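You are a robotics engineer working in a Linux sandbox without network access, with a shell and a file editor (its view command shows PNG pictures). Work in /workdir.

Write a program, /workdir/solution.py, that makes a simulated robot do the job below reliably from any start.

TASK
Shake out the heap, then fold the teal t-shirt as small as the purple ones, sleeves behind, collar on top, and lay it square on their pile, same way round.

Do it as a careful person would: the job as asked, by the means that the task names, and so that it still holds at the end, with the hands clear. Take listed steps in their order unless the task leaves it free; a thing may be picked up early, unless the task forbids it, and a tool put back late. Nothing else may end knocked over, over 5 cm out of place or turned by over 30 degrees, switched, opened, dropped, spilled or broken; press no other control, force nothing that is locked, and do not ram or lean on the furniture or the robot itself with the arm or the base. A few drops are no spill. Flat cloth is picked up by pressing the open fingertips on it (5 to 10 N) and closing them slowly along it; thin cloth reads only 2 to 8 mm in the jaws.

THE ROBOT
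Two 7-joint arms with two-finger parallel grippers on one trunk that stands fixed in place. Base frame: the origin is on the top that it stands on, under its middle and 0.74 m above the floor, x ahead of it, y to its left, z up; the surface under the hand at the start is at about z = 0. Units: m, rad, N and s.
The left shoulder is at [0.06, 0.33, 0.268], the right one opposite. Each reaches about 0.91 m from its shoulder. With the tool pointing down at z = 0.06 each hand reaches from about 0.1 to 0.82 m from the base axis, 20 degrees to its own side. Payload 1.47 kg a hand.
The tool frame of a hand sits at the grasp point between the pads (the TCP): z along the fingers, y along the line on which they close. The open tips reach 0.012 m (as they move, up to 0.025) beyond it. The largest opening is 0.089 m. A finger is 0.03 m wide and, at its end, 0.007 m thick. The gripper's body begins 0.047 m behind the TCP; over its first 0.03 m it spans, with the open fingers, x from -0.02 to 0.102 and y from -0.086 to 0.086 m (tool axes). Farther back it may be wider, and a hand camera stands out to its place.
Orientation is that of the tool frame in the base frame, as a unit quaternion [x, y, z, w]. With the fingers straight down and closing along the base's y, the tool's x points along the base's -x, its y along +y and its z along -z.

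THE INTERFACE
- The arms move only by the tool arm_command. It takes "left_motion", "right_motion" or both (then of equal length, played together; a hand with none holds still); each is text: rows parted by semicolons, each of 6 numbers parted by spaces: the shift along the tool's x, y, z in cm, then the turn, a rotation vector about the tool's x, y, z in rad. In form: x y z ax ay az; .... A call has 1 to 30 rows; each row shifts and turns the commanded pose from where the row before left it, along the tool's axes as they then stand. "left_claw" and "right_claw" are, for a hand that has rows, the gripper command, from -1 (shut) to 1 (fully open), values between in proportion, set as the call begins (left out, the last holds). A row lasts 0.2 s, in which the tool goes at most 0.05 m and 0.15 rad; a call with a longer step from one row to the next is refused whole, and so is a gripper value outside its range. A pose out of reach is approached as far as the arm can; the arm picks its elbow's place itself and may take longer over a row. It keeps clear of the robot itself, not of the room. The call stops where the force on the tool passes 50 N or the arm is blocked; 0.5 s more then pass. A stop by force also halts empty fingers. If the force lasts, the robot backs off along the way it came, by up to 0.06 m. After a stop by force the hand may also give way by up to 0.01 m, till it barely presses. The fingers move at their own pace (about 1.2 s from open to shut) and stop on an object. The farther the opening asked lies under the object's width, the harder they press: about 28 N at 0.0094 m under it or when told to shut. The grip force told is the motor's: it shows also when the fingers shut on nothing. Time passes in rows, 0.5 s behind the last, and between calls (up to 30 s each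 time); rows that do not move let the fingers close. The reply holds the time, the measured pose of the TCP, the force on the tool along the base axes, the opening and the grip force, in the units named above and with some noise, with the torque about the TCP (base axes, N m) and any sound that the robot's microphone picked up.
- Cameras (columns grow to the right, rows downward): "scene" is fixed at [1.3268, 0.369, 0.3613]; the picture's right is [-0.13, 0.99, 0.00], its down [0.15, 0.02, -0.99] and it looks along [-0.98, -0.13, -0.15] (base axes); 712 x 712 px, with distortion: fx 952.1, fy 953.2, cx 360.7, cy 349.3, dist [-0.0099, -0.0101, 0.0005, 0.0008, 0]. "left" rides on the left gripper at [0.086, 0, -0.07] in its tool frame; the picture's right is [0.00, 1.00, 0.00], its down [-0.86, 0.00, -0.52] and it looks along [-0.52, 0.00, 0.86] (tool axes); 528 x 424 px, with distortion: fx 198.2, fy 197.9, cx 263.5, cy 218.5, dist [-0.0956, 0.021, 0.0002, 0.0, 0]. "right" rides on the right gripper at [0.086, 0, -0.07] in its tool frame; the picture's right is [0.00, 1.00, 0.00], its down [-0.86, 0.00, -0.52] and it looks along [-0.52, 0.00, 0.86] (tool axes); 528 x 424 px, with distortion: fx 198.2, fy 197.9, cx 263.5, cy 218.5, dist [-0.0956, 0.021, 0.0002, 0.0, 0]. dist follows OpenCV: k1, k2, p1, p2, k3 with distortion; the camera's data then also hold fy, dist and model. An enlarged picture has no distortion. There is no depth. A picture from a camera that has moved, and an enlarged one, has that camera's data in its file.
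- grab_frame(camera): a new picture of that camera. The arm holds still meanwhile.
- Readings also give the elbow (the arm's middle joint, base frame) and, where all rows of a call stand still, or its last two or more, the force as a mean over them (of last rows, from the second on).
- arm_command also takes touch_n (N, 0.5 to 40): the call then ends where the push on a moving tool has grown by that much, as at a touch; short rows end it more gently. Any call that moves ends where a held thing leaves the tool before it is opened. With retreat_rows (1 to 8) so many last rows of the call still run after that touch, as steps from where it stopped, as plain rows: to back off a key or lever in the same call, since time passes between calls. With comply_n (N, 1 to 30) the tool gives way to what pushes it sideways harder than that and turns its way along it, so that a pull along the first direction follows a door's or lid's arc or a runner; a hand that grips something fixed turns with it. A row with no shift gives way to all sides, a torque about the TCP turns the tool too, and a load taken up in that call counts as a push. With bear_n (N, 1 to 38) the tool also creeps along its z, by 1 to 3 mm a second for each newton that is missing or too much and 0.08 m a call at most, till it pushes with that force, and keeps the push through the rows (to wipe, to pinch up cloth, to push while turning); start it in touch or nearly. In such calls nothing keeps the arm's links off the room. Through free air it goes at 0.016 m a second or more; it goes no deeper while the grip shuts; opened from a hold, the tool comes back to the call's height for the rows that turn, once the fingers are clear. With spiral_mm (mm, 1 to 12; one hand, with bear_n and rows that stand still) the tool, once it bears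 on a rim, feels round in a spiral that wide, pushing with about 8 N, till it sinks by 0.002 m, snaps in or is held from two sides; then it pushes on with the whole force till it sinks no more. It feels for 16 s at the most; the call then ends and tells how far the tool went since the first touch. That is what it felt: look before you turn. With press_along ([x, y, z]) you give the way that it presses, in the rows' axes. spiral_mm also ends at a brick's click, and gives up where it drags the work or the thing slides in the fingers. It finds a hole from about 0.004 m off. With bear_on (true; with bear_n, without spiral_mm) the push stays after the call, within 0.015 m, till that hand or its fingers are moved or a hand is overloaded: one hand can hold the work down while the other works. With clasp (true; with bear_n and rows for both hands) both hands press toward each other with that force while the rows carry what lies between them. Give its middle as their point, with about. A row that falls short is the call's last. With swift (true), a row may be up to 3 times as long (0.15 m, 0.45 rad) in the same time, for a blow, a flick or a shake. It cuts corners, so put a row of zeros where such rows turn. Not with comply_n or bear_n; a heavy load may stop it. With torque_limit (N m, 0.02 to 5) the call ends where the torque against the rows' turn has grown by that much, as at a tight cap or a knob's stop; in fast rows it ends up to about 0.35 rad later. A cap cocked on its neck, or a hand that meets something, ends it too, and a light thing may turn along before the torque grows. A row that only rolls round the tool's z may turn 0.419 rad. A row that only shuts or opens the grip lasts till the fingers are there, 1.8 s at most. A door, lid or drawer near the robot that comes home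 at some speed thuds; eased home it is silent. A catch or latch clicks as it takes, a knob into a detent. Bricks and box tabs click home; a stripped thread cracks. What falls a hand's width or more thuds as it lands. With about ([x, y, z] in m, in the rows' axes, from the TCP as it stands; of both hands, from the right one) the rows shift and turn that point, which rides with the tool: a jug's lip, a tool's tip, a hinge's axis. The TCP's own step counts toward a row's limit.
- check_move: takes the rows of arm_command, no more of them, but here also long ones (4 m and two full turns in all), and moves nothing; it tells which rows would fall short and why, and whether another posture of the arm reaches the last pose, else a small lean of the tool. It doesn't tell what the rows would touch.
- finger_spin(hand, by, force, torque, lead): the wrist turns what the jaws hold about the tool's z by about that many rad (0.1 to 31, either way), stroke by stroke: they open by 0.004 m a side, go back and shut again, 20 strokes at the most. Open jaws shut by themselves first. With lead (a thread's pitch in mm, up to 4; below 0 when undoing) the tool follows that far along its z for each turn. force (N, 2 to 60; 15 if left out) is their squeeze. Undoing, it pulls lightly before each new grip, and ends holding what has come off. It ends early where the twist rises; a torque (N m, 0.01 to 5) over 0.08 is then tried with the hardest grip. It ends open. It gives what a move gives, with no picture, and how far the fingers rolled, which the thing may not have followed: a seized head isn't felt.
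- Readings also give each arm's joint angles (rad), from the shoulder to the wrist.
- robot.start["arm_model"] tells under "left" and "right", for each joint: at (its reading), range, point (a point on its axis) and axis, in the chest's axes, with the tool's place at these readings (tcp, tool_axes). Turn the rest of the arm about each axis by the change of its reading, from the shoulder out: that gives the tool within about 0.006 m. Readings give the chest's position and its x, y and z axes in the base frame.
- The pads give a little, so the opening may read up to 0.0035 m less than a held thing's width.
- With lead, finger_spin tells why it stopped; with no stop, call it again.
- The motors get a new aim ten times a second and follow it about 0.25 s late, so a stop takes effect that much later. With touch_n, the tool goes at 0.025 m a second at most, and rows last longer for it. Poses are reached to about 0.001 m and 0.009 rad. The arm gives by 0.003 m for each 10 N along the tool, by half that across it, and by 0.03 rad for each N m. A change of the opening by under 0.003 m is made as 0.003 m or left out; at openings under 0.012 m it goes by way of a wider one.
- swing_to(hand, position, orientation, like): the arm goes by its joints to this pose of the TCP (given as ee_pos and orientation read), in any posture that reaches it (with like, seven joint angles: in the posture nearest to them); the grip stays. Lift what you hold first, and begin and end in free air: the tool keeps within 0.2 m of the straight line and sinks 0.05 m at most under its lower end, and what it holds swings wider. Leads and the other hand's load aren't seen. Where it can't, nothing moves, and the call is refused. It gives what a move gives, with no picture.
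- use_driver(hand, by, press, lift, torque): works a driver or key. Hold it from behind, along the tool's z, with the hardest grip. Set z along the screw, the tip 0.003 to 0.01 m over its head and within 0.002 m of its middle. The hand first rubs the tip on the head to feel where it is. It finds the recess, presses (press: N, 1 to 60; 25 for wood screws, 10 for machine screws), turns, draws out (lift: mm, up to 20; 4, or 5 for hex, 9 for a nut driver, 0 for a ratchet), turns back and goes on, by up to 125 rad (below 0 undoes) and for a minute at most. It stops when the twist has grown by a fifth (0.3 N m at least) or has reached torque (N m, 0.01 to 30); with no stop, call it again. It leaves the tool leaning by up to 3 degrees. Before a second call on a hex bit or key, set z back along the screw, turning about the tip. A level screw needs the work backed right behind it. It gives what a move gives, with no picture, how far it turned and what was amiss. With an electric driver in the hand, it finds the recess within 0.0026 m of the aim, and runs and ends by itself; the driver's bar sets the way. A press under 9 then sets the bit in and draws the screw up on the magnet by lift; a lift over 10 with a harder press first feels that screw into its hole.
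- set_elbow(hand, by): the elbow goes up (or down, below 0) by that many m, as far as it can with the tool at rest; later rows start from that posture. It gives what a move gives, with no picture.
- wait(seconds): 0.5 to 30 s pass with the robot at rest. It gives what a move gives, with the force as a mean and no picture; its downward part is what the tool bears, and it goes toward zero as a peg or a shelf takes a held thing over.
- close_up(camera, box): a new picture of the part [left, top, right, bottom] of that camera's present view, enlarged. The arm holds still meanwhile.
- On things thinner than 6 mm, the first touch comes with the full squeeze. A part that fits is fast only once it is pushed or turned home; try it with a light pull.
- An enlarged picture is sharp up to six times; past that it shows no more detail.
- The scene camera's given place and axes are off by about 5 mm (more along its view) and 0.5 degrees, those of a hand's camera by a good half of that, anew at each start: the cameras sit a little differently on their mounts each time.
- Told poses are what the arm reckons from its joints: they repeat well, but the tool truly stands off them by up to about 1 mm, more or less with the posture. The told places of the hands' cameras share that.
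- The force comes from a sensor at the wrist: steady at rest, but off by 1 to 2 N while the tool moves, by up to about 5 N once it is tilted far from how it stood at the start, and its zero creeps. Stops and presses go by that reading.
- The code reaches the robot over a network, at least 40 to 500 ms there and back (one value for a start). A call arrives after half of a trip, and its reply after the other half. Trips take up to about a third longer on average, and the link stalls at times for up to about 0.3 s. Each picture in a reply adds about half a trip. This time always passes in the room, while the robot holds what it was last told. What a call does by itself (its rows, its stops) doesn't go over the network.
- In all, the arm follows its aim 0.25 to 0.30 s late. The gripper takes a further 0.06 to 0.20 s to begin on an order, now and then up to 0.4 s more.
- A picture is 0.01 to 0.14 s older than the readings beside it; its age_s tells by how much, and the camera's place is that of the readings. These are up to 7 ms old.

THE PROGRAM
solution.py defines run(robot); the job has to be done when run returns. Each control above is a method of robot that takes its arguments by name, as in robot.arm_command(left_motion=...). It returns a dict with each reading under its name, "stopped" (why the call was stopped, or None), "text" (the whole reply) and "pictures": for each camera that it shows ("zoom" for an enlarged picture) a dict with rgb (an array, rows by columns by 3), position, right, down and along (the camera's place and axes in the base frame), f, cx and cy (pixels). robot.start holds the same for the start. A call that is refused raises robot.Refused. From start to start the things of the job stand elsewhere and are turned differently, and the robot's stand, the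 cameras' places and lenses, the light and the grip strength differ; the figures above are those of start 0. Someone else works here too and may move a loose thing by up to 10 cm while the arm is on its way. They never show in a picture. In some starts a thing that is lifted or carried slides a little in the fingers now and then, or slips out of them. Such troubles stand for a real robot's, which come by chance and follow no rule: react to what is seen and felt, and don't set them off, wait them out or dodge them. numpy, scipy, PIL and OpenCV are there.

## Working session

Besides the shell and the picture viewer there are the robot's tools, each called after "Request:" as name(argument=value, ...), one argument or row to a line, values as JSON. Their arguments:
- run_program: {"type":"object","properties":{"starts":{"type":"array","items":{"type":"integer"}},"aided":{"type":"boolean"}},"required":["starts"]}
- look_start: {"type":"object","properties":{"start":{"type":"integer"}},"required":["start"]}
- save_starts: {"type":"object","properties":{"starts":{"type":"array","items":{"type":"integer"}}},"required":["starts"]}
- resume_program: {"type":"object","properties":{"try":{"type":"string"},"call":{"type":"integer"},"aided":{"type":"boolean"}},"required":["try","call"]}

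Start 0 reads:
time: 0.0
left_ee_pos: [0.3947, 0.4369, 0.3479]
left_orientation: [0.0, 1.0, 0.001, 0.0]
left_contact_force: [0.0, 0.0, 0.0]
left_wrist_torque: [0.0, 0.0, 0.0]
left_width: 0.0888
left_finger_force: 0.1
left_joint angles: [-1.037, -0.524, 0.543, 2.103, 0.26, 1.499, 2.567]
left_elbow: [0.0289, 0.224, 0.544]
right_ee_pos: [0.389, 0.0437, 0.3091]
right_orientation: [0.0, 1.0, -0.001, 0.0]
right_contact_force: [0.0, 0.0, 0.0]
right_wrist_torque: [0.0, 0.0, 0.0]
right_width: 0.0888
right_finger_force: 0.1
right_joint angles: [0.766, 0.063, 0.086, 1.733, -0.007, 1.346, -2.286]
right_elbow: [0.1081, -0.278, 0.5569]
chest position: [-0.0001, -0.0001, 0.2678]
chest axes: [[1.0, -0.0002, 0.0], [0.0002, 1.0, 0.0], [0.0, 0.0, 1.0]]
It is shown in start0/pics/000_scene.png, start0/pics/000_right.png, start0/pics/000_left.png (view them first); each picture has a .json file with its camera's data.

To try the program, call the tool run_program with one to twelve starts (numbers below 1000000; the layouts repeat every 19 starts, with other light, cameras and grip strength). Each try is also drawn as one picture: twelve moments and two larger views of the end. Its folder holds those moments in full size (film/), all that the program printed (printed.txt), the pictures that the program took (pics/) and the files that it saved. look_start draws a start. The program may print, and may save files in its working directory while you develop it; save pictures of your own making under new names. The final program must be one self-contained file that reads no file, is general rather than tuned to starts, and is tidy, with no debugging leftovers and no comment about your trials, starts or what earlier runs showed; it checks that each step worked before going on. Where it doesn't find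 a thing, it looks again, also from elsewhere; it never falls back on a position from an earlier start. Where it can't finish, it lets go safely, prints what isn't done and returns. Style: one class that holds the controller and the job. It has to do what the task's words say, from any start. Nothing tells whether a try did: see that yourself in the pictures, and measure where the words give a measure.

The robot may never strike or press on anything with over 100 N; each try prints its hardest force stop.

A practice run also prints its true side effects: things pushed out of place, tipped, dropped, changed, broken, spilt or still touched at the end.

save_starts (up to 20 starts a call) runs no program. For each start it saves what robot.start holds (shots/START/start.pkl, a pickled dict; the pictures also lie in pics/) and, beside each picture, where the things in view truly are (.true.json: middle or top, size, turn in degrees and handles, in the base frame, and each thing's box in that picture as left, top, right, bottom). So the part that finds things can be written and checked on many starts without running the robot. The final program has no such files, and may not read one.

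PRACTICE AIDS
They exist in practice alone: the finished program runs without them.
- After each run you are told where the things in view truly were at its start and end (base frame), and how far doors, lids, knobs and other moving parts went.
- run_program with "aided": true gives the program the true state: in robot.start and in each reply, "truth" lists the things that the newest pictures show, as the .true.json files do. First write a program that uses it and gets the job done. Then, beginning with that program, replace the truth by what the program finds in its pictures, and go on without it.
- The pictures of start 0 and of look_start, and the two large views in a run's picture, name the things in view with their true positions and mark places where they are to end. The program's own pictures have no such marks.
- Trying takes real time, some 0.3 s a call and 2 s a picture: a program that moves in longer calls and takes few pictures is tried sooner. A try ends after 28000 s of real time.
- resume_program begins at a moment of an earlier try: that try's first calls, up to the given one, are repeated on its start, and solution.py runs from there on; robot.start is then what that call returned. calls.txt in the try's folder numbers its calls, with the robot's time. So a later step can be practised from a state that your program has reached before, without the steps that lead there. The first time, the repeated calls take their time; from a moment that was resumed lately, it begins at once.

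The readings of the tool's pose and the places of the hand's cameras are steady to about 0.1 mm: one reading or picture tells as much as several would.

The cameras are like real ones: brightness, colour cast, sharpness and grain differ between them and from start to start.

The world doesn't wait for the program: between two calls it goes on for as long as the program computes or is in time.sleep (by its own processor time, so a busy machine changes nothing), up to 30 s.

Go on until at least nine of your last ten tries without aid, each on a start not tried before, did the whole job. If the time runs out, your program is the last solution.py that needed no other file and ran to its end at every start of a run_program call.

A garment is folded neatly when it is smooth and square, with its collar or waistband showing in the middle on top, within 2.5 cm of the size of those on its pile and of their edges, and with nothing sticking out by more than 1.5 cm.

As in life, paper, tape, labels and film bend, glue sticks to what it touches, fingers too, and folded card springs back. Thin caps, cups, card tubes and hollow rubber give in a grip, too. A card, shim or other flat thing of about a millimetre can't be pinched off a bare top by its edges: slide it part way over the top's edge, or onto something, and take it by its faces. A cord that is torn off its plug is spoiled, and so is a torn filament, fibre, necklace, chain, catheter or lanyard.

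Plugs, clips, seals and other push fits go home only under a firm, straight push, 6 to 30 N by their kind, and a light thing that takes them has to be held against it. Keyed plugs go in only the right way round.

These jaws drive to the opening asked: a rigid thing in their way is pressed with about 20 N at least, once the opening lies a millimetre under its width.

```bash
cd /workdir && ls -laR . | head -50 && cat start0/pics/*.json; nproc; free -g; python3 -c "import sys, cv2, scipy, numpy; print(sys.version, cv2.__version__, scipy.__version__, numpy.__version__)"; pip list 2>/dev/null
```

```text
.:
total 16
drwxr-xr-x  4 agent agent 4096 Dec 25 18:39 .
drwxr-xr-x 22 root  root  4096 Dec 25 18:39 ..
drwxr-xr-x  2 agent agent 4096 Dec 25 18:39 pics
drwxr-xr-x  3 agent agent 4096 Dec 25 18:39 start0

./pics:
total 8
drwxr-xr-x 2 agent agent 4096 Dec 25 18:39 .
drwxr-xr-x 4 agent agent 4096 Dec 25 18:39 ..

./start0:
total 12
drwxr-xr-x 3 agent agent 4096 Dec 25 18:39 .
drwxr-xr-x 4 agent agent 4096 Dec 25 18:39 ..
drwxr-xr-x 2 agent agent 4096 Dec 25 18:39 pics

./start0/pics:
total 1160
drwxr-xr-x 2 agent agent   4096 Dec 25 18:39 .
drwxr-xr-x 3 agent agent   4096 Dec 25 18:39 ..
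-rw-r--r-- 1 agent agent    268 Jan  1  1970 000_left.json
-rw-r--r-- 1 agent agent 270678 Jan  1  1970 000_left.png
-rw-r--r-- 1 agent agent    271 Jan  1  1970 000_right.json
-rw-r--r-- 1 agent agent 331845 Jan  1  1970 000_right.png
-rw-r--r-- 1 agent agent    276 Jan  1  1970 000_scene.json
-rw-r--r-- 1 agent agent 554285 Jan  1  1970 000_scene.png
{"position": [0.3085, 0.4373, 0.4178], "right": [-0.0007, 1.0, 0.0001], "down": [0.8561, 0.0006, 0.5168], "along": [0.5168, 0.0005, -0.8561], "f": 198.2, "cx": 263.5, "cy": 218.5, "fy": 197.9, "dist": [-0.0956, 0.021, 0.0002, 0.0, 0], "model": "radial", "age_s": 0.03}{"position": [0.3017, 0.0442, 0.3776], "right": [-0.0002, 1.0, -0.0027], "down": [0.8557, 0.0016, 0.5174], "along": [0.5174, -0.0022, -0.8557], "f": 198.2, "cx": 263.5, "cy": 218.5, "fy": 197.9, "dist": [-0.0956, 0.021, 0.0002, 0.0, 0], "model": "radial", "age_s": 0.029}{"position": [1.3268, 0.369, 0.3613], "right": [-0.1298, 0.9915, 0.0], "down": [0.1486, 0.0195, -0.9887], "along": [-0.9803, -0.1284, -0.1498], "f": 952.1, "cx": 360.7, "cy": 349.3, "fy": 953.2, "dist": [-0.0099, -0.0101, 0.0005, 0.0008, 0], "model": "radial", "age_s": 0.022}2
               total        used        free      shared  buff/cache   available
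Mem:               3           0           3           0           0           3
Swap:              0           0           0
3.13.15 (main, Aug  5 2026, 12:25:43) [GCC 15.3.0] 4.12.0 1.16.1 2.3.5
```

View /workdir/start0/pics/000_scene.png

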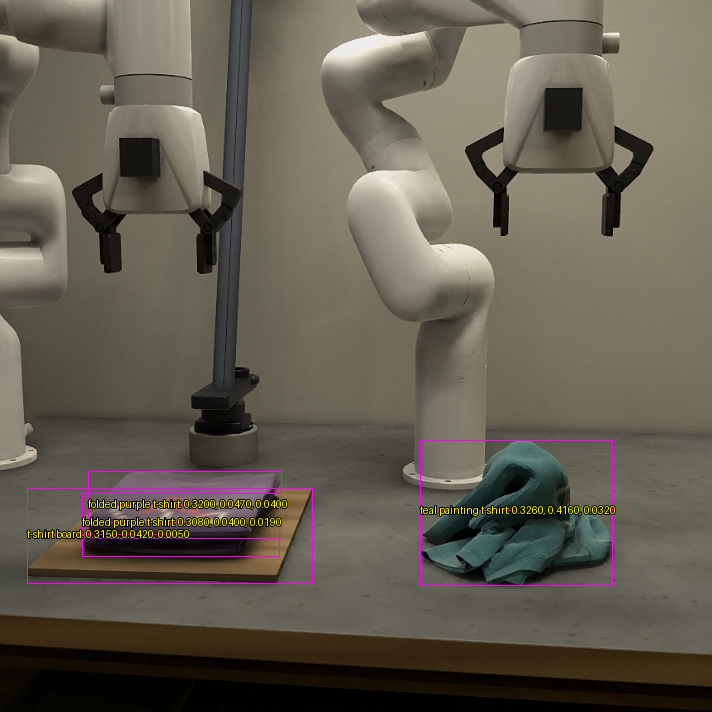

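View /workdir/start0/pics/000_right.png

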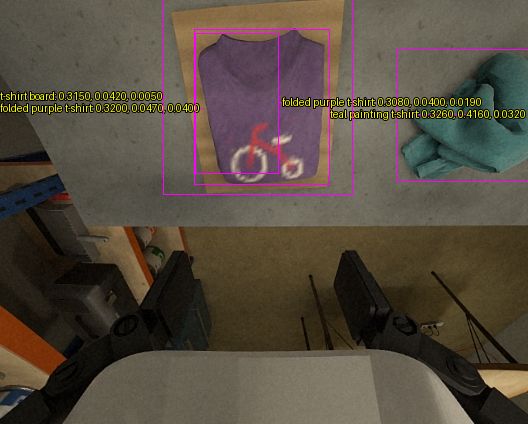

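View /workdir/start0/pics/000_left.png

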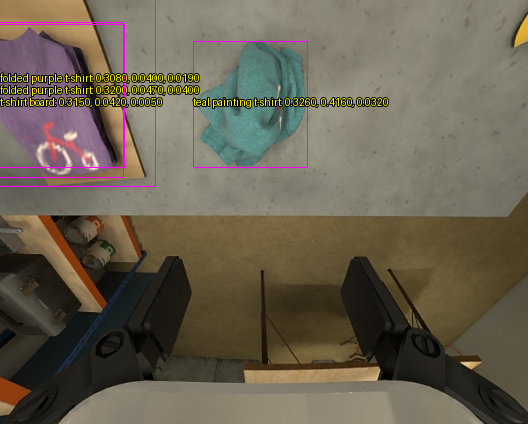

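Request:
save_starts(
  starts=[0,1,2,3,4,5,6,7,8,9,10,11,12,13,14,15,16,17,18],
)

```text
shots/0: start.pkl, pics/000_scene.true.json, pics/000_right.true.json, pics/000_left.true.json
shots/1: start.pkl, pics/000_scene.true.json, pics/000_right.true.json, pics/000_left.true.json
shots/2: start.pkl, pics/000_scene.true.json, pics/000_right.true.json, pics/000_left.true.json
shots/3: start.pkl, pics/000_scene.true.json, pics/000_right.true.json, pics/000_left.true.json
shots/4: start.pkl, pics/000_scene.true.json, pics/000_right.true.json, pics/000_left.true.json
shots/5: start.pkl, pics/000_scene.true.json, pics/000_right.true.json, pics/000_left.true.json
shots/6: start.pkl, pics/000_scene.true.json, pics/000_right.true.json, pics/000_left.true.json
shots/7: start.pkl, pics/000_scene.true.json, pics/000_right.true.json, pics/000_left.true.json
shots/8: start.pkl, pics/000_scene.true.json, pics/000_right.true.json, pics/000_left.true.json
shots/9: start.pkl, pics/000_scene.true.json, pics/000_right.true.json, pics/000_left.true.json
shots/10: start.pkl, pics/000_scene.true.json, pics/000_right.true.json, pics/000_left.true.json
shots/11: start.pkl, pics/000_scene.true.json, pics/000_right.true.json, pics/000_left.true.json
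shots/12: start.pkl, pics/000_scene.true.json, pics/000_right.true.json, pics/000_left.true.json
shots/13: start.pkl, pics/000_scene.true.json, pics/000_right.true.json, pics/000_left.true.json
shots/14: start.pkl, pics/000_scene.true.json, pics/000_right.true.json, pics/000_left.true.json
shots/15: start.pkl, pics/000_scene.true.json, pics/000_right.true.json, pics/000_left.true.json
shots/16: start.pkl, pics/000_scene.true.json, pics/000_right.true.json, pics/000_left.true.json
shots/17: start.pkl, pics/000_scene.true.json, pics/000_right.true.json, pics/000_left.true.json
shots/18: start.pkl, pics/000_scene.true.json, pics/000_right.true.json, pics/000_left.true.json
```

```bash
cd /workdir && cat shots/0/pics/000_scene.true.json; echo; ls shots/0/pics; python3 -c "
import pickle
s=pickle.load(open('shots/0/start.pkl','rb'))
for k,v in s.items():
    if k=='pictures':
        for c,p in v.items(): print(c,{a:(b if a!='rgb' else b.shape) for a,b in p.items()})
    else: print(k,':',v)
"
```

```text
{"time_s": 0.0, "things": [{"name": "teal painting t-shirt", "centre": [0.326, 0.416, 0.032], "corners": [[0.431, 0.378, 0.002], [0.315, 0.511, 0.009], [0.221, 0.42, 0.009], [0.314, 0.309, 0.006]], "top_z": 0.12, "own_corners": [[0.259, 0.417, 0.002], [0.313, 0.42, 0.001], [0.369, 0.322, 0.001], [0.268, 0.497, 0.001]], "lies_open": 0.21, "neck": [0.421, 0.394, 0.002], "box": [420, 440, 612, 585]}, {"name": "folded purple t-shirt", "centre": [0.32, 0.047, 0.04], "size": [0.189, 0.229, 0.021], "yaw": 95.0, "tilt": 0, "foot_top_z": [0.03, 0.051], "box": [88, 471, 281, 538]}, {"name": "folded purple t-shirt", "centre": [0.308, 0.04, 0.019], "size": [0.189, 0.229, 0.021], "yaw": 92.0, "tilt": 0, "foot_top_z": [0.007, 0.031], "box": [82, 493, 279, 556]}, {"name": "t-shirt board",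 "centre": [0.315, 0.042, 0.005], "size": [0.25, 0.29, 0.009], "yaw": 93.0, "tilt": 0, "foot_top_z": [0.0, 0.009], "box": [27, 488, 312, 583]}]}
000_left.json
000_left.png
000_left.true.json
000_right.json
000_right.png
000_right.true.json
000_scene.json
000_scene.png
000_scene.true.json
stopped : None
text : time: 0.0
left_ee_pos: [0.3947, 0.4369, 0.3479]
left_orientation: [0.0, 1.0, 0.001, 0.0]
left_contact_force: [0.0, 0.0, 0.0]
left_wrist_torque: [0.0, 0.0, 0.0]
left_width: 0.0888
left_finger_force: 0.1
left_joint angles: [-1.037, -0.524, 0.543, 2.103, 0.26, 1.499, 2.567]
left_elbow: [0.0289, 0.224, 0.544]
right_ee_pos: [0.389, 0.0437, 0.3091]
right_orientation: [0.0, 1.0, -0.001, 0.0]
right_contact_force: [0.0, 0.0, 0.0]
right_wrist_torque: [0.0, 0.0, 0.0]
right_width: 0.0888
right_finger_force: 0.1
right_joint angles: [0.766, 0.063, 0.086, 1.733, -0.007, 1.346, -2.286]
right_elbow: [0.1081, -0.278, 0.5569]
chest position: [-0.0001, -0.0001, 0.2678]
chest axes: [[1.0, -0.0002, 0.0], [0.0002, 1.0, 0.0], [0.0, 0.0, 1.0]]
time : 0.0
left_ee_pos : [0.3947, 0.4369, 0.3479]
left_orientation : [0.0, 1.0, 0.001, 0.0]
left_contact_force : [0.0, 0.0, 0.0]
left_wrist_torque : [0.0, 0.0, 0.0]
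left_width : 0.0888
left_finger_force : 0.1
left_joint angles : [-1.037, -0.524, 0.543, 2.103, 0.26, 1.499, 2.567]
left_elbow : [0.0289, 0.224, 0.544]
right_ee_pos : [0.389, 0.0437, 0.3091]
right_orientation : [0.0, 1.0, -0.001, 0.0]
right_contact_force : [0.0, 0.0, 0.0]
right_wrist_torque : [0.0, 0.0, 0.0]
right_width : 0.0888
right_finger_force : 0.1
right_joint angles : [0.766, 0.063, 0.086, 1.733, -0.007, 1.346, -2.286]
right_elbow : [0.1081, -0.278, 0.5569]
chest position : [-0.0001, -0.0001, 0.2678]
chest axes : [[1.0, -0.0002, 0.0], [0.0002, 1.0, 0.0], [0.0, 0.0, 1.0]]
scene {'position': array([1.3268, 0.369 , 0.3613]), 'right': array([-0.1298,  0.9915,  0.    ]), 'down': array([ 0.1486,  0.0195, -0.9887]), 'along': array([-0.9803, -0.1284, -0.1498]), 'f': 952.1, 'cx': 360.7, 'cy': 349.3, 'fy': 953.2, 'dist': array([-0.0099, -0.0101,  0.0005,  0.0008,  0.    ]), 'model': 'radial', 'age_s': 0.022, 'rgb': (712, 712, 3)}
right {'position': array([0.3017, 0.0442, 0.3776]), 'right': array([-2.0e-04,  1.0e+00, -2.7e-03]), 'down': array([0.8557, 0.0016, 0.5174]), 'along': array([ 0.5174, -0.0022, -0.8557]), 'f': 198.2, 'cx': 263.5, 'cy': 218.5, 'fy': 197.9, 'dist': array([-0.0956,  0.021 ,  0.0002,  0.    ,  0.    ]), 'model': 'radial', 'age_s': 0.029, 'rgb': (424, 528, 3)}
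left {'position': array([0.3085, 0.4373, 0.4178]), 'right': array([-7.e-04,  1.e+00,  1.e-04]), 'down': array([8.561e-01, 6.000e-04, 5.168e-01]), 'along': array([ 5.168e-01,  5.000e-04, -8.561e-01]), 'f': 198.2, 'cx': 263.5, 'cy': 218.5, 'fy': 197.9, 'dist': array([-0.0956,  0.021 ,  0.0002,  0.    ,  0.    ]), 'model': 'radial', 'age_s': 0.03, 'rgb': (424, 528, 3)}
arm_model : {'left': {'at': [-1.03655, -0.5229, 0.5421, 2.10277, 0.26058, 1.49906, 2.56738], 'range': [[-3.05433, 3.05433], [-2.02458, 2.05949], [-3.05433, 3.05433], [-0.05236, 3.15905], [-3.05433, 3.05433], [-1.65806, 3.10669], [-3.05433, 3.05433]], 'point': [[0.06, 0.33, 0.0], [0.06, 0.33, 0.0], [-0.0145, 0.2041, 0.2539], [0.0286, 0.2238, 0.2763], [0.3308, 0.3955, 0.3267], [0.3308, 0.3955, 0.3267], [0.3946, 0.4369, 0.2298]], 'axis': [[0.0, 0.0, -1.0], [-0.8606, 0.5093, 0.0], [0.2543, 0.4298, -0.8664], [-0.5096, 0.8209, 0.2576], [-0.8374, -0.542, 0.0709], [-0.5434, 0.8395, 0.0007], [-0.0002, -0.001, 1.0]], 'slides': [False, False, False, False, False, False, False], 'tcp': [0.3946, 0.4371, 0.08], 'tool_axes': [[-1.0, -0.0002, -0.0002], [-0.0002, 1.0, 0.001], [0.0002, 0.001, -1.0]]}, 'right': {'at': [0.7669, 0.06301, 0.08587, 1.73381, -0.00698, 1.34565, -2.28673], 'range': [[-3.05433, 3.05433], [-2.02458, 2.05949], [-3.05433, 3.05433], [-0.05236, 3.15905], [-3.05433, 3.05433], [-1.65806, 3.10669], [-3.05433, 3.05433]], 'point': [[0.06, -0.33, 0.0], [0.06, -0.33, 0.0], [0.0733, -0.3172, 0.2925], [0.1078, -0.2777, 0.2892], [0.3388, -0.0133, 0.288], [0.3388, -0.0133, 0.288], [0.3888, 0.0439, 0.1909]], 'axis': [[0.0, 0.0, 1.0], [-0.694, 0.72, 0.0], [0.0454, 0.0437, 0.998], [-0.753, 0.658, 0.0054], [0.6404, 0.7347, -0.2239], [-0.754, 0.6568, -0.0014], [0.0006, -0.0015, -1.0]], 'slides': [False, False, False, False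, False, False, False], 'tcp': [0.3889, 0.0436, 0.0411], 'tool_axes': [[-1.0, 0.0006, -0.0006], [0.0006, 1.0, -0.0015], [0.0006, -0.0015, -1.0]]}}
```

```bash
cd /workdir && mkdir -p tmp && python3 -c "
import pickle, cv2, numpy as np, json
for cam,sz in (('scene',(356,356)),('left',(396,318)),('right',(396,318))):
    ims=[]
    for i in range(19):
        s=pickle.load(open(f'shots/{i}/start.pkl','rb'))
        im=cv2.resize(s['pictures'][cam]['rgb'][:,:,::-1],sz,interpolation=cv2.INTER_AREA).copy()
        cv2.putText(im,str(i),(5,20),0,0.7,(0,255,255),2)
        ims.append(im)
    ims.append(ims[0]*0)
    cv2.imwrite(f'tmp/m_{cam}.jpg',np.vstack([np.hstack(ims[r*5:r*5+5]) for r in range(4)]))
for i in range(19):
    s=pickle.load(open(f'shots/{i}/start.pkl','rb'))
    print(i, s['left_ee_pos'], s['right_ee_pos'], np.round(s['pictures']['scene']['position'],2))
    seen={}
    for c in ('scene','left','right'):
        t=json.load(open(f'shots/{i}/pics/000_{c}.true.json'))
        t=t if isinstance(t,list) else t.get('things',t)
        for o in t:
            k=json.dumps({a:b for a,b in o.items() if a!='box'})
            seen[k]=1
    for k in seen: print('    ',k)
"
```

```text
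0 [0.3947, 0.4369, 0.3479] [0.389, 0.0437, 0.3091] [1.33 0.37 0.36]
     {"name": "teal painting t-shirt", "centre": [0.326, 0.416, 0.032], "corners": [[0.431, 0.378, 0.002], [0.315, 0.511, 0.009], [0.221, 0.42, 0.009], [0.314, 0.309, 0.006]], "top_z": 0.12, "own_corners": [[0.259, 0.417, 0.002], [0.313, 0.42, 0.001], [0.369, 0.322, 0.001], [0.268, 0.497, 0.001]], "lies_open": 0.21, "neck": [0.421, 0.394, 0.002]}
     {"name": "folded purple t-shirt", "centre": [0.32, 0.047, 0.04], "size": [0.189, 0.229, 0.021], "yaw": 95.0, "tilt": 0, "foot_top_z": [0.03, 0.051]}
     {"name": "folded purple t-shirt", "centre": [0.308, 0.04, 0.019], "size": [0.189, 0.229, 0.021], "yaw": 92.0, "tilt": 0, "foot_top_z": [0.007, 0.031]}
     {"name": "t-shirt board", "centre": [0.315, 0.042, 0.005], "size": [0.25, 0.29, 0.009], "yaw": 93.0, "tilt": 0, "foot_top_z": [0.0, 0.009]}
1 [0.3647, 0.3761, 0.3614] [0.3864, 0.0629, 0.3494] [0.84 0.59 0.38]
     {"name": "teal painting t-shirt", "centre": [0.329, 0.399, 0.032], "corners": [[0.43, 0.405, 0.007], [0.32, 0.515, 0.003], [0.216, 0.411, 0.002], [0.339, 0.306, 0.005]], "top_z": 0.113, "own_corners": [[0.314, 0.361, 0.001], [0.312, 0.413, 0.001], [0.32, 0.515, 0.003], [0.391, 0.36, 0.001]], "lies_open": 0.19, "neck": [0.326, 0.434, 0.05]}
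     {"name": "folded purple t-shirt", "centre": [0.316, -0.002, 0.04], "size": [0.189, 0.229, 0.021], "yaw": 99.0, "tilt": 0, "foot_top_z": [0.03, 0.051]}
     {"name": "folded purple t-shirt", "centre": [0.304, -0.013, 0.019], "size": [0.189, 0.229, 0.021], "yaw": 97.0, "tilt": 0, "foot_top_z": [0.007, 0.031]}
     {"name": "t-shirt board", "centre": [0.311, -0.007, 0.005], "size": [0.25, 0.29, 0.009], "yaw": 98.0, "tilt": 0, "foot_top_z": [0.0, 0.009]}
2 [0.4034, 0.483, 0.3419] [0.3901, 0.0396, 0.3423] [ 1.13 -0.38  0.42]
     {"name": "teal painting t-shirt", "centre": [0.324, 0.404, 0.032], "corners": [[0.429, 0.4, 0.009], [0.337, 0.511, 0.006], [0.219, 0.441, 0.002], [0.335, 0.309, 0.009]], "top_z": 0.12, "own_corners": [[0.391, 0.403, 0.002], [0.337, 0.4, 0.001], [0.282, 0.498, 0.001], [0.382, 0.323, 0.001]], "lies_open": 0.2, "neck": [0.229, 0.426, 0.002]}
     {"name": "folded purple t-shirt", "centre": [0.353, 0.086, 0.04], "size": [0.189, 0.229, 0.021], "yaw": 100.0, "tilt": 0, "foot_top_z": [0.03, 0.051]}
     {"name": "folded purple t-shirt", "centre": [0.342, 0.074, 0.019], "size": [0.189, 0.229, 0.021], "yaw": 97.0, "tilt": 0, "foot_top_z": [0.007, 0.031]}
     {"name": "t-shirt board", "centre": [0.349, 0.081, 0.005], "size": [0.25, 0.29, 0.009], "yaw": 99.0, "tilt": 0, "foot_top_z": [0.0, 0.009]}
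3 [0.3302, 0.4907, 0.3722] [0.3862, 0.065, 0.336] [0.94 0.53 0.34]
     {"name": "teal painting t-shirt", "centre": [0.324, 0.404, 0.032], "corners": [[0.429, 0.4, 0.009], [0.336, 0.511, 0.006], [0.219, 0.442, 0.002], [0.335, 0.309, 0.009]], "top_z": 0.12, "own_corners": [[0.391, 0.403, 0.002], [0.337, 0.4, 0.001], [0.281, 0.498, 0.001], [0.382, 0.323, 0.001]], "lies_open": 0.2, "neck": [0.229, 0.426, 0.002]}
     {"name": "folded purple t-shirt", "centre": [0.305, 0.047, 0.04], "size": [0.189, 0.229, 0.021], "yaw": 87.0, "tilt": 0, "foot_top_z": [0.03, 0.051]}
     {"name": "folded purple t-shirt", "centre": [0.295, 0.046, 0.019], "size": [0.189, 0.229, 0.021], "yaw": 85.0, "tilt": 0, "foot_top_z": [0.007, 0.031]}
     {"name": "t-shirt board", "centre": [0.299, 0.042, 0.005], "size": [0.25, 0.29, 0.009], "yaw": 86.0, "tilt": 0, "foot_top_z": [0.0, 0.009]}
4 [0.3916, 0.4707, 0.3549] [0.4616, 0.0215, 0.291] [0.98 0.05 0.44]
     {"name": "teal painting t-shirt", "centre": [0.329, 0.399, 0.032], "corners": [[0.43, 0.405, 0.007], [0.32, 0.515, 0.003], [0.216, 0.411, 0.002], [0.339, 0.306, 0.005]], "top_z": 0.113, "own_corners": [[0.314, 0.361, 0.001], [0.312, 0.413, 0.001], [0.32, 0.515, 0.003], [0.391, 0.36, 0.001]], "lies_open": 0.19, "neck": [0.326, 0.434, 0.05]}
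     {"name": "folded purple t-shirt", "centre": [0.342, 0.052, 0.04], "size": [0.189, 0.229, 0.021], "yaw": 110.0, "tilt": 0, "foot_top_z": [0.03, 0.051]}
     {"name": "folded purple t-shirt", "centre": [0.334, 0.043, 0.019], "size": [0.189, 0.229, 0.021], "yaw": 108.0, "tilt": 0, "foot_top_z": [0.007, 0.031]}
     {"name": "t-shirt board", "centre": [0.339, 0.046, 0.005], "size": [0.25, 0.29, 0.009], "yaw": 109.0, "tilt": 0, "foot_top_z": [0.0, 0.009]}
5 [0.3389, 0.4759, 0.3723] [0.3845, 0.0746, 0.3717] [0.7  0.79 0.5 ]
     {"name": "teal painting t-shirt", "centre": [0.321, 0.421, 0.032], "corners": [[0.434, 0.409, 0.002], [0.311, 0.514, 0.005], [0.22, 0.415, 0.007], [0.33, 0.305, 0.003]], "top_z": 0.113, "own_corners": [[0.336, 0.459, 0.001], [0.338, 0.407, 0.001], [0.33, 0.305, 0.003], [0.259, 0.46, 0.001]], "lies_open": 0.2, "neck": [0.324, 0.386, 0.05]}
     {"name": "folded purple t-shirt", "centre": [0.314, 0.029, 0.04], "size": [0.189, 0.229, 0.021], "yaw": 68.0, "tilt": 0, "foot_top_z": [0.03, 0.051]}
     {"name": "folded purple t-shirt", "centre": [0.305, 0.025, 0.019], "size": [0.189, 0.229, 0.021], "yaw": 65.0, "tilt": 0, "foot_top_z": [0.007, 0.031]}
     {"name": "t-shirt board", "centre": [0.308, 0.026, 0.005], "size": [0.25, 0.29, 0.009], "yaw": 67.0, "tilt": 0, "foot_top_z": [0.0, 0.009]}
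6 [0.4231, 0.4814, 0.2763] [0.389, 0.0446, 0.3284] [1.24 0.62 0.54]
     {"name": "teal painting t-shirt", "centre": [0.329, 0.399, 0.032], "corners": [[0.43, 0.405, 0.007], [0.32, 0.515, 0.003], [0.216, 0.411, 0.002], [0.339, 0.306, 0.005]], "top_z": 0.113, "own_corners": [[0.314, 0.361, 0.001], [0.312, 0.413, 0.001], [0.32, 0.515, 0.003], [0.391, 0.36, 0.001]], "lies_open": 0.19, "neck": [0.326, 0.434, 0.05]}
     {"name": "folded purple t-shirt", "centre": [0.363, 0.068, 0.04], "size": [0.189, 0.229, 0.021], "yaw": 73.0, "tilt": 0, "foot_top_z": [0.03, 0.051]}
     {"name": "folded purple t-shirt", "centre": [0.354, 0.067, 0.019], "size": [0.189, 0.229, 0.021], "yaw": 71.0, "tilt": 0, "foot_top_z": [0.007, 0.031]}
     {"name": "t-shirt board", "centre": [0.357, 0.065, 0.005], "size": [0.25, 0.29, 0.009], "yaw": 72.0, "tilt": 0, "foot_top_z": [0.0, 0.009]}
7 [0.4388, 0.4672, 0.2866] [0.4623, 0.0161, 0.3114] [-0.26  1.14  0.5 ]
     {"name": "teal painting t-shirt", "centre": [0.0, 0.171, 0.032], "corners": [[0.088, 0.243, 0.002], [-0.073, 0.23, 0.005], [-0.067, 0.095, 0.007], [0.088, 0.095, 0.003]], "top_z": 0.113, "own_corners": [[-0.016, 0.209, 0.001], [0.022, 0.173, 0.001], [0.088, 0.095, 0.003], [-0.072, 0.154, 0.001]], "lies_open": 0.2, "neck": [0.027, 0.148, 0.05]}
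     {"name": "folded purple t-shirt", "centre": [0.266, -0.035, 0.04], "size": [0.189, 0.229, 0.021], "yaw": 127.0, "tilt": 0, "foot_top_z": [0.03, 0.051]}
     {"name": "folded purple t-shirt", "centre": [0.256, -0.04, 0.019], "size": [0.189, 0.229, 0.021], "yaw": 124.0, "tilt": 0, "foot_top_z": [0.007, 0.031]}
     {"name": "t-shirt board", "centre": [0.265, -0.042, 0.005], "size": [0.25, 0.29, 0.009], "yaw": 126.0, "tilt": 0, "foot_top_z": [0.0, 0.009]}
8 [0.3884, 0.4369, 0.3515] [0.3898, 0.0355, 0.284] [0.94 0.4  0.42]
     {"name": "teal painting t-shirt", "centre": [0.329, 0.399, 0.032], "corners": [[0.43, 0.405, 0.007], [0.32, 0.515, 0.003], [0.216, 0.411, 0.002], [0.339, 0.306, 0.005]], "top_z": 0.113, "own_corners": [[0.314, 0.361, 0.001], [0.312, 0.413, 0.001], [0.32, 0.515, 0.003], [0.391, 0.36, 0.001]], "lies_open": 0.19, "neck": [0.326, 0.434, 0.05]}
     {"name": "folded purple t-shirt", "centre": [0.34, 0.01, 0.04], "size": [0.189, 0.229, 0.021], "yaw": 96.0, "tilt": 0, "foot_top_z": [0.03, 0.051]}
     {"name": "folded purple t-shirt", "centre": [0.329, 0.001, 0.019], "size": [0.189, 0.229, 0.021], "yaw": 94.0, "tilt": 0, "foot_top_z": [0.007, 0.031]}
     {"name": "t-shirt board", "centre": [0.336, 0.005, 0.005], "size": [0.25, 0.29, 0.009], "yaw": 95.0, "tilt": 0, "foot_top_z": [0.0, 0.009]}
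9 [0.4084, 0.4934, 0.287] [0.3846, 0.0724, 0.348] [0.98 0.3  0.41]
     {"name": "teal painting t-shirt", "centre": [0.321, 0.421, 0.032], "corners": [[0.434, 0.409, 0.002], [0.311, 0.514, 0.005], [0.22, 0.415, 0.007], [0.33, 0.305, 0.003]], "top_z": 0.113, "own_corners": [[0.336, 0.459, 0.001], [0.338, 0.407, 0.001], [0.33, 0.305, 0.003], [0.259, 0.46, 0.001]], "lies_open": 0.2, "neck": [0.324, 0.386, 0.05]}
     {"name": "folded purple t-shirt", "centre": [0.351, 0.041, 0.04], "size": [0.189, 0.229, 0.021], "yaw": 104.0, "tilt": 0, "foot_top_z": [0.03, 0.051]}
     {"name": "folded purple t-shirt", "centre": [0.341, 0.028, 0.019], "size": [0.189, 0.229, 0.021], "yaw": 101.0, "tilt": 0, "foot_top_z": [0.007, 0.031]}
     {"name": "t-shirt board", "centre": [0.347, 0.035, 0.005], "size": [0.25, 0.29, 0.009], "yaw": 102.0, "tilt": 0, "foot_top_z": [0.0, 0.009]}
10 [0.3209, 0.4894, 0.2708] [0.3853, 0.0693, 0.3499] [ 0.79 -0.22  0.31]
     {"name": "teal painting t-shirt", "centre": [0.326, 0.416, 0.032], "corners": [[0.431, 0.378, 0.002], [0.315, 0.511, 0.009], [0.221, 0.42, 0.009], [0.314, 0.309, 0.006]], "top_z": 0.12, "own_corners": [[0.259, 0.417, 0.002], [0.313, 0.42, 0.001], [0.369, 0.322, 0.001], [0.268, 0.497, 0.001]], "lies_open": 0.21, "neck": [0.421, 0.394, 0.002]}
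     {"name": "folded purple t-shirt", "centre": [0.291, 0.004, 0.04], "size": [0.189, 0.229, 0.021], "yaw": 63.0, "tilt": 0, "foot_top_z": [0.03, 0.051]}
     {"name": "folded purple t-shirt", "centre": [0.282, 0.0, 0.019], "size": [0.189, 0.229, 0.021], "yaw": 61.0, "tilt": 0, "foot_top_z": [0.007, 0.031]}
     {"name": "t-shirt board", "centre": [0.284, 0.002, 0.005], "size": [0.25, 0.29, 0.009], "yaw": 62.0, "tilt": 0, "foot_top_z": [0.0, 0.009]}
11 [0.4547, 0.4688, 0.317] [0.3874, 0.0553, 0.3384] [ 1.25 -0.22  0.38]
     {"name": "teal painting t-shirt", "centre": [0.329, 0.399, 0.032], "corners": [[0.43, 0.405, 0.007], [0.32, 0.515, 0.003], [0.216, 0.411, 0.002], [0.339, 0.306, 0.005]], "top_z": 0.113, "own_corners": [[0.314, 0.361, 0.001], [0.312, 0.413, 0.001], [0.32, 0.515, 0.003], [0.391, 0.36, 0.001]], "lies_open": 0.19, "neck": [0.326, 0.434, 0.05]}
     {"name": "folded purple t-shirt", "centre": [0.329, 0.006, 0.04], "size": [0.189, 0.229, 0.021], "yaw": 97.0, "tilt": 0, "foot_top_z": [0.03, 0.051]}
     {"name": "folded purple t-shirt", "centre": [0.317, -0.003, 0.019], "size": [0.189, 0.229, 0.021], "yaw": 94.0, "tilt": 0, "foot_top_z": [0.007, 0.031]}
     {"name": "t-shirt board", "centre": [0.324, 0.001, 0.005], "size": [0.25, 0.29, 0.009], "yaw": 95.0, "tilt": 0, "foot_top_z": [0.0, 0.009]}
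12 [0.4151, 0.4672, 0.2769] [0.39, 0.0371, 0.2797] [0.93 0.14 0.48]
     {"name": "teal painting t-shirt", "centre": [0.326, 0.416, 0.032], "corners": [[0.431, 0.378, 0.002], [0.315, 0.511, 0.009], [0.221, 0.42, 0.009], [0.314, 0.309, 0.006]], "top_z": 0.12, "own_corners": [[0.259, 0.417, 0.002], [0.313, 0.42, 0.001], [0.369, 0.322, 0.001], [0.268, 0.497, 0.001]], "lies_open": 0.21, "neck": [0.421, 0.394, 0.002]}
     {"name": "folded purple t-shirt", "centre": [0.365, 0.034, 0.04], "size": [0.189, 0.229, 0.021], "yaw": 81.0, "tilt": 0, "foot_top_z": [0.03, 0.051]}
     {"name": "folded purple t-shirt", "centre": [0.355, 0.038, 0.019], "size": [0.189, 0.229, 0.021], "yaw": 79.0, "tilt": 0, "foot_top_z": [0.007, 0.031]}
     {"name": "t-shirt board", "centre": [0.359, 0.031, 0.005], "size": [0.25, 0.29, 0.009], "yaw": 80.0, "tilt": 0, "foot_top_z": [0.0, 0.009]}
13 [0.4158, 0.4874, 0.2731] [0.384, 0.0765, 0.349] [0.96 0.08 0.35]
     {"name": "teal painting t-shirt", "centre": [0.329, 0.399, 0.032], "corners": [[0.43, 0.405, 0.007], [0.32, 0.515, 0.003], [0.216, 0.411, 0.002], [0.339, 0.306, 0.005]], "top_z": 0.113, "own_corners": [[0.314, 0.361, 0.001], [0.312, 0.413, 0.001], [0.32, 0.515, 0.003], [0.391, 0.36, 0.001]], "lies_open": 0.19, "neck": [0.326, 0.434, 0.05]}
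     {"name": "folded purple t-shirt", "centre": [0.347, 0.094, 0.04], "size": [0.189, 0.229, 0.021], "yaw": 110.0, "tilt": 0, "foot_top_z": [0.03, 0.051]}
     {"name": "folded purple t-shirt", "centre": [0.339, 0.085, 0.019], "size": [0.189, 0.229, 0.021], "yaw": 107.0, "tilt": 0, "foot_top_z": [0.007, 0.031]}
     {"name": "t-shirt board", "centre": [0.344, 0.088, 0.005], "size": [0.25, 0.29, 0.009], "yaw": 109.0, "tilt": 0, "foot_top_z": [0.0, 0.009]}
14 [0.3223, 0.3321, 0.3622] [0.3893, 0.0402, 0.29] [0.91 0.49 0.35]
     {"name": "teal painting t-shirt", "centre": [0.329, 0.399, 0.032], "corners": [[0.43, 0.405, 0.007], [0.32, 0.515, 0.003], [0.216, 0.411, 0.002], [0.339, 0.306, 0.005]], "top_z": 0.113, "own_corners": [[0.314, 0.361, 0.001], [0.312, 0.413, 0.001], [0.32, 0.515, 0.003], [0.391, 0.36, 0.001]], "lies_open": 0.19, "neck": [0.326, 0.434, 0.05]}
     {"name": "folded purple t-shirt", "centre": [0.33, 0.035, 0.04], "size": [0.189, 0.229, 0.021], "yaw": 110.0, "tilt": 0, "foot_top_z": [0.03, 0.051]}
     {"name": "folded purple t-shirt", "centre": [0.322, 0.026, 0.019], "size": [0.189, 0.229, 0.021], "yaw": 108.0, "tilt": 0, "foot_top_z": [0.007, 0.031]}
     {"name": "t-shirt board", "centre": [0.327, 0.029, 0.005], "size": [0.25, 0.29, 0.009], "yaw": 109.0, "tilt": 0, "foot_top_z": [0.0, 0.009]}
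15 [0.3776, 0.4953, 0.3415] [0.3893, 0.0383, 0.2808] [0.07 0.94 0.41]
     {"name": "teal painting t-shirt", "centre": [0.321, 0.421, 0.032], "corners": [[0.434, 0.409, 0.002], [0.311, 0.514, 0.005], [0.22, 0.415, 0.007], [0.33, 0.305, 0.003]], "top_z": 0.113, "own_corners": [[0.336, 0.459, 0.001], [0.338, 0.407, 0.001], [0.33, 0.305, 0.003], [0.259, 0.46, 0.001]], "lies_open": 0.2, "neck": [0.324, 0.386, 0.05]}
     {"name": "folded purple t-shirt", "centre": [0.382, 0.004, 0.04], "size": [0.189, 0.229, 0.021], "yaw": 83.0, "tilt": 0, "foot_top_z": [0.03, 0.051]}
     {"name": "folded purple t-shirt", "centre": [0.373, 0.007, 0.019], "size": [0.189, 0.229, 0.021], "yaw": 81.0, "tilt": 0, "foot_top_z": [0.007, 0.031]}
     {"name": "t-shirt board", "centre": [0.377, 0.0, 0.005], "size": [0.25, 0.29, 0.009], "yaw": 82.0, "tilt": 0, "foot_top_z": [0.0, 0.009]}
16 [0.3476, 0.3693, 0.3434] [0.3846, 0.0724, 0.3542] [0.93 0.05 0.31]
     {"name": "teal painting t-shirt", "centre": [0.329, 0.399, 0.032], "corners": [[0.43, 0.405, 0.007], [0.32, 0.515, 0.003], [0.216, 0.411, 0.002], [0.339, 0.306, 0.005]], "top_z": 0.113, "own_corners": [[0.314, 0.361, 0.001], [0.312, 0.413, 0.001], [0.32, 0.515, 0.003], [0.391, 0.36, 0.001]], "lies_open": 0.19, "neck": [0.326, 0.434, 0.05]}
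     {"name": "folded purple t-shirt", "centre": [0.304, -0.042, 0.04], "size": [0.189, 0.229, 0.021], "yaw": 80.0, "tilt": 0, "foot_top_z": [0.03, 0.051]}
     {"name": "folded purple t-shirt", "centre": [0.294, -0.04, 0.019], "size": [0.189, 0.229, 0.021], "yaw": 77.0, "tilt": 0, "foot_top_z": [0.007, 0.031]}
     {"name": "t-shirt board", "centre": [0.298, -0.046, 0.005], "size": [0.25, 0.29, 0.009], "yaw": 79.0, "tilt": 0, "foot_top_z": [0.0, 0.009]}
17 [0.3178, -0.0378, 0.3728] [0.3691, -0.5049, 0.3078] [-0.54 -0.42  0.41]
     {"name": "teal painting t-shirt", "centre": [0.171, -0.199, 0.032], "corners": [[0.07, -0.205, 0.007], [0.18, -0.315, 0.003], [0.284, -0.211, 0.002], [0.161, -0.106, 0.005]], "top_z": 0.113, "own_corners": [[0.186, -0.161, 0.001], [0.188, -0.213, 0.001], [0.18, -0.315, 0.003], [0.109, -0.16, 0.001]], "lies_open": 0.19, "neck": [0.174, -0.234, 0.05]}
     {"name": "yellow duster", "centre": [0.368, -0.724, 0.02], "corners": [[0.283, -0.662, 0.001], [0.311, -0.806, 0.01], [0.464, -0.77, 0.001], [0.44, -0.669, 0.027]], "top_z": 0.053, "own_corners": [[0.425, -0.693, 0.001], [0.464, -0.77, 0.001], [0.372, -0.698, 0.047], [0.31, -0.65, 0.001]], "lies_open": 0.21}
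     {"name": "folded purple t-shirt", "centre": [0.209, 0.077, 0.04], "size": [0.189, 0.229, 0.021], "yaw": -87.0, "tilt": 0, "foot_top_z": [0.03, 0.051]}
     {"name": "folded purple t-shirt", "centre": [0.22, 0.083, 0.019], "size": [0.189, 0.229, 0.021], "yaw": -89.0, "tilt": 0, "foot_top_z": [0.007, 0.031]}
     {"name": "t-shirt board", "centre": [0.214, 0.082, 0.005], "size": [0.25, 0.29, 0.009], "yaw": -88.0, "tilt": 0, "foot_top_z": [0.0, 0.009]}
18 [0.3567, 0.5329, 0.3514] [0.3877, 0.0527, 0.3033] [0.96 0.1  0.41]
     {"name": "teal painting t-shirt", "centre": [0.326, 0.416, 0.032], "corners": [[0.431, 0.378, 0.002], [0.315, 0.511, 0.009], [0.221, 0.42, 0.009], [0.314, 0.309, 0.006]], "top_z": 0.12, "own_corners": [[0.259, 0.417, 0.002], [0.313, 0.42, 0.001], [0.369, 0.322, 0.001], [0.268, 0.497, 0.001]], "lies_open": 0.21, "neck": [0.421, 0.394, 0.002]}
     {"name": "folded purple t-shirt", "centre": [0.345, -0.018, 0.04], "size": [0.189, 0.229, 0.021], "yaw": 118.0, "tilt": 0, "foot_top_z": [0.03, 0.051]}
     {"name": "folded purple t-shirt", "centre": [0.339, -0.023, 0.019], "size": [0.189, 0.229, 0.021], "yaw": 115.0, "tilt": 0, "foot_top_z": [0.007, 0.031]}
     {"name": "t-shirt board", "centre": [0.343, -0.025, 0.005], "size": [0.25, 0.29, 0.009], "yaw": 117.0, "tilt": 0, "foot_top_z": [0.0, 0.009]}
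```

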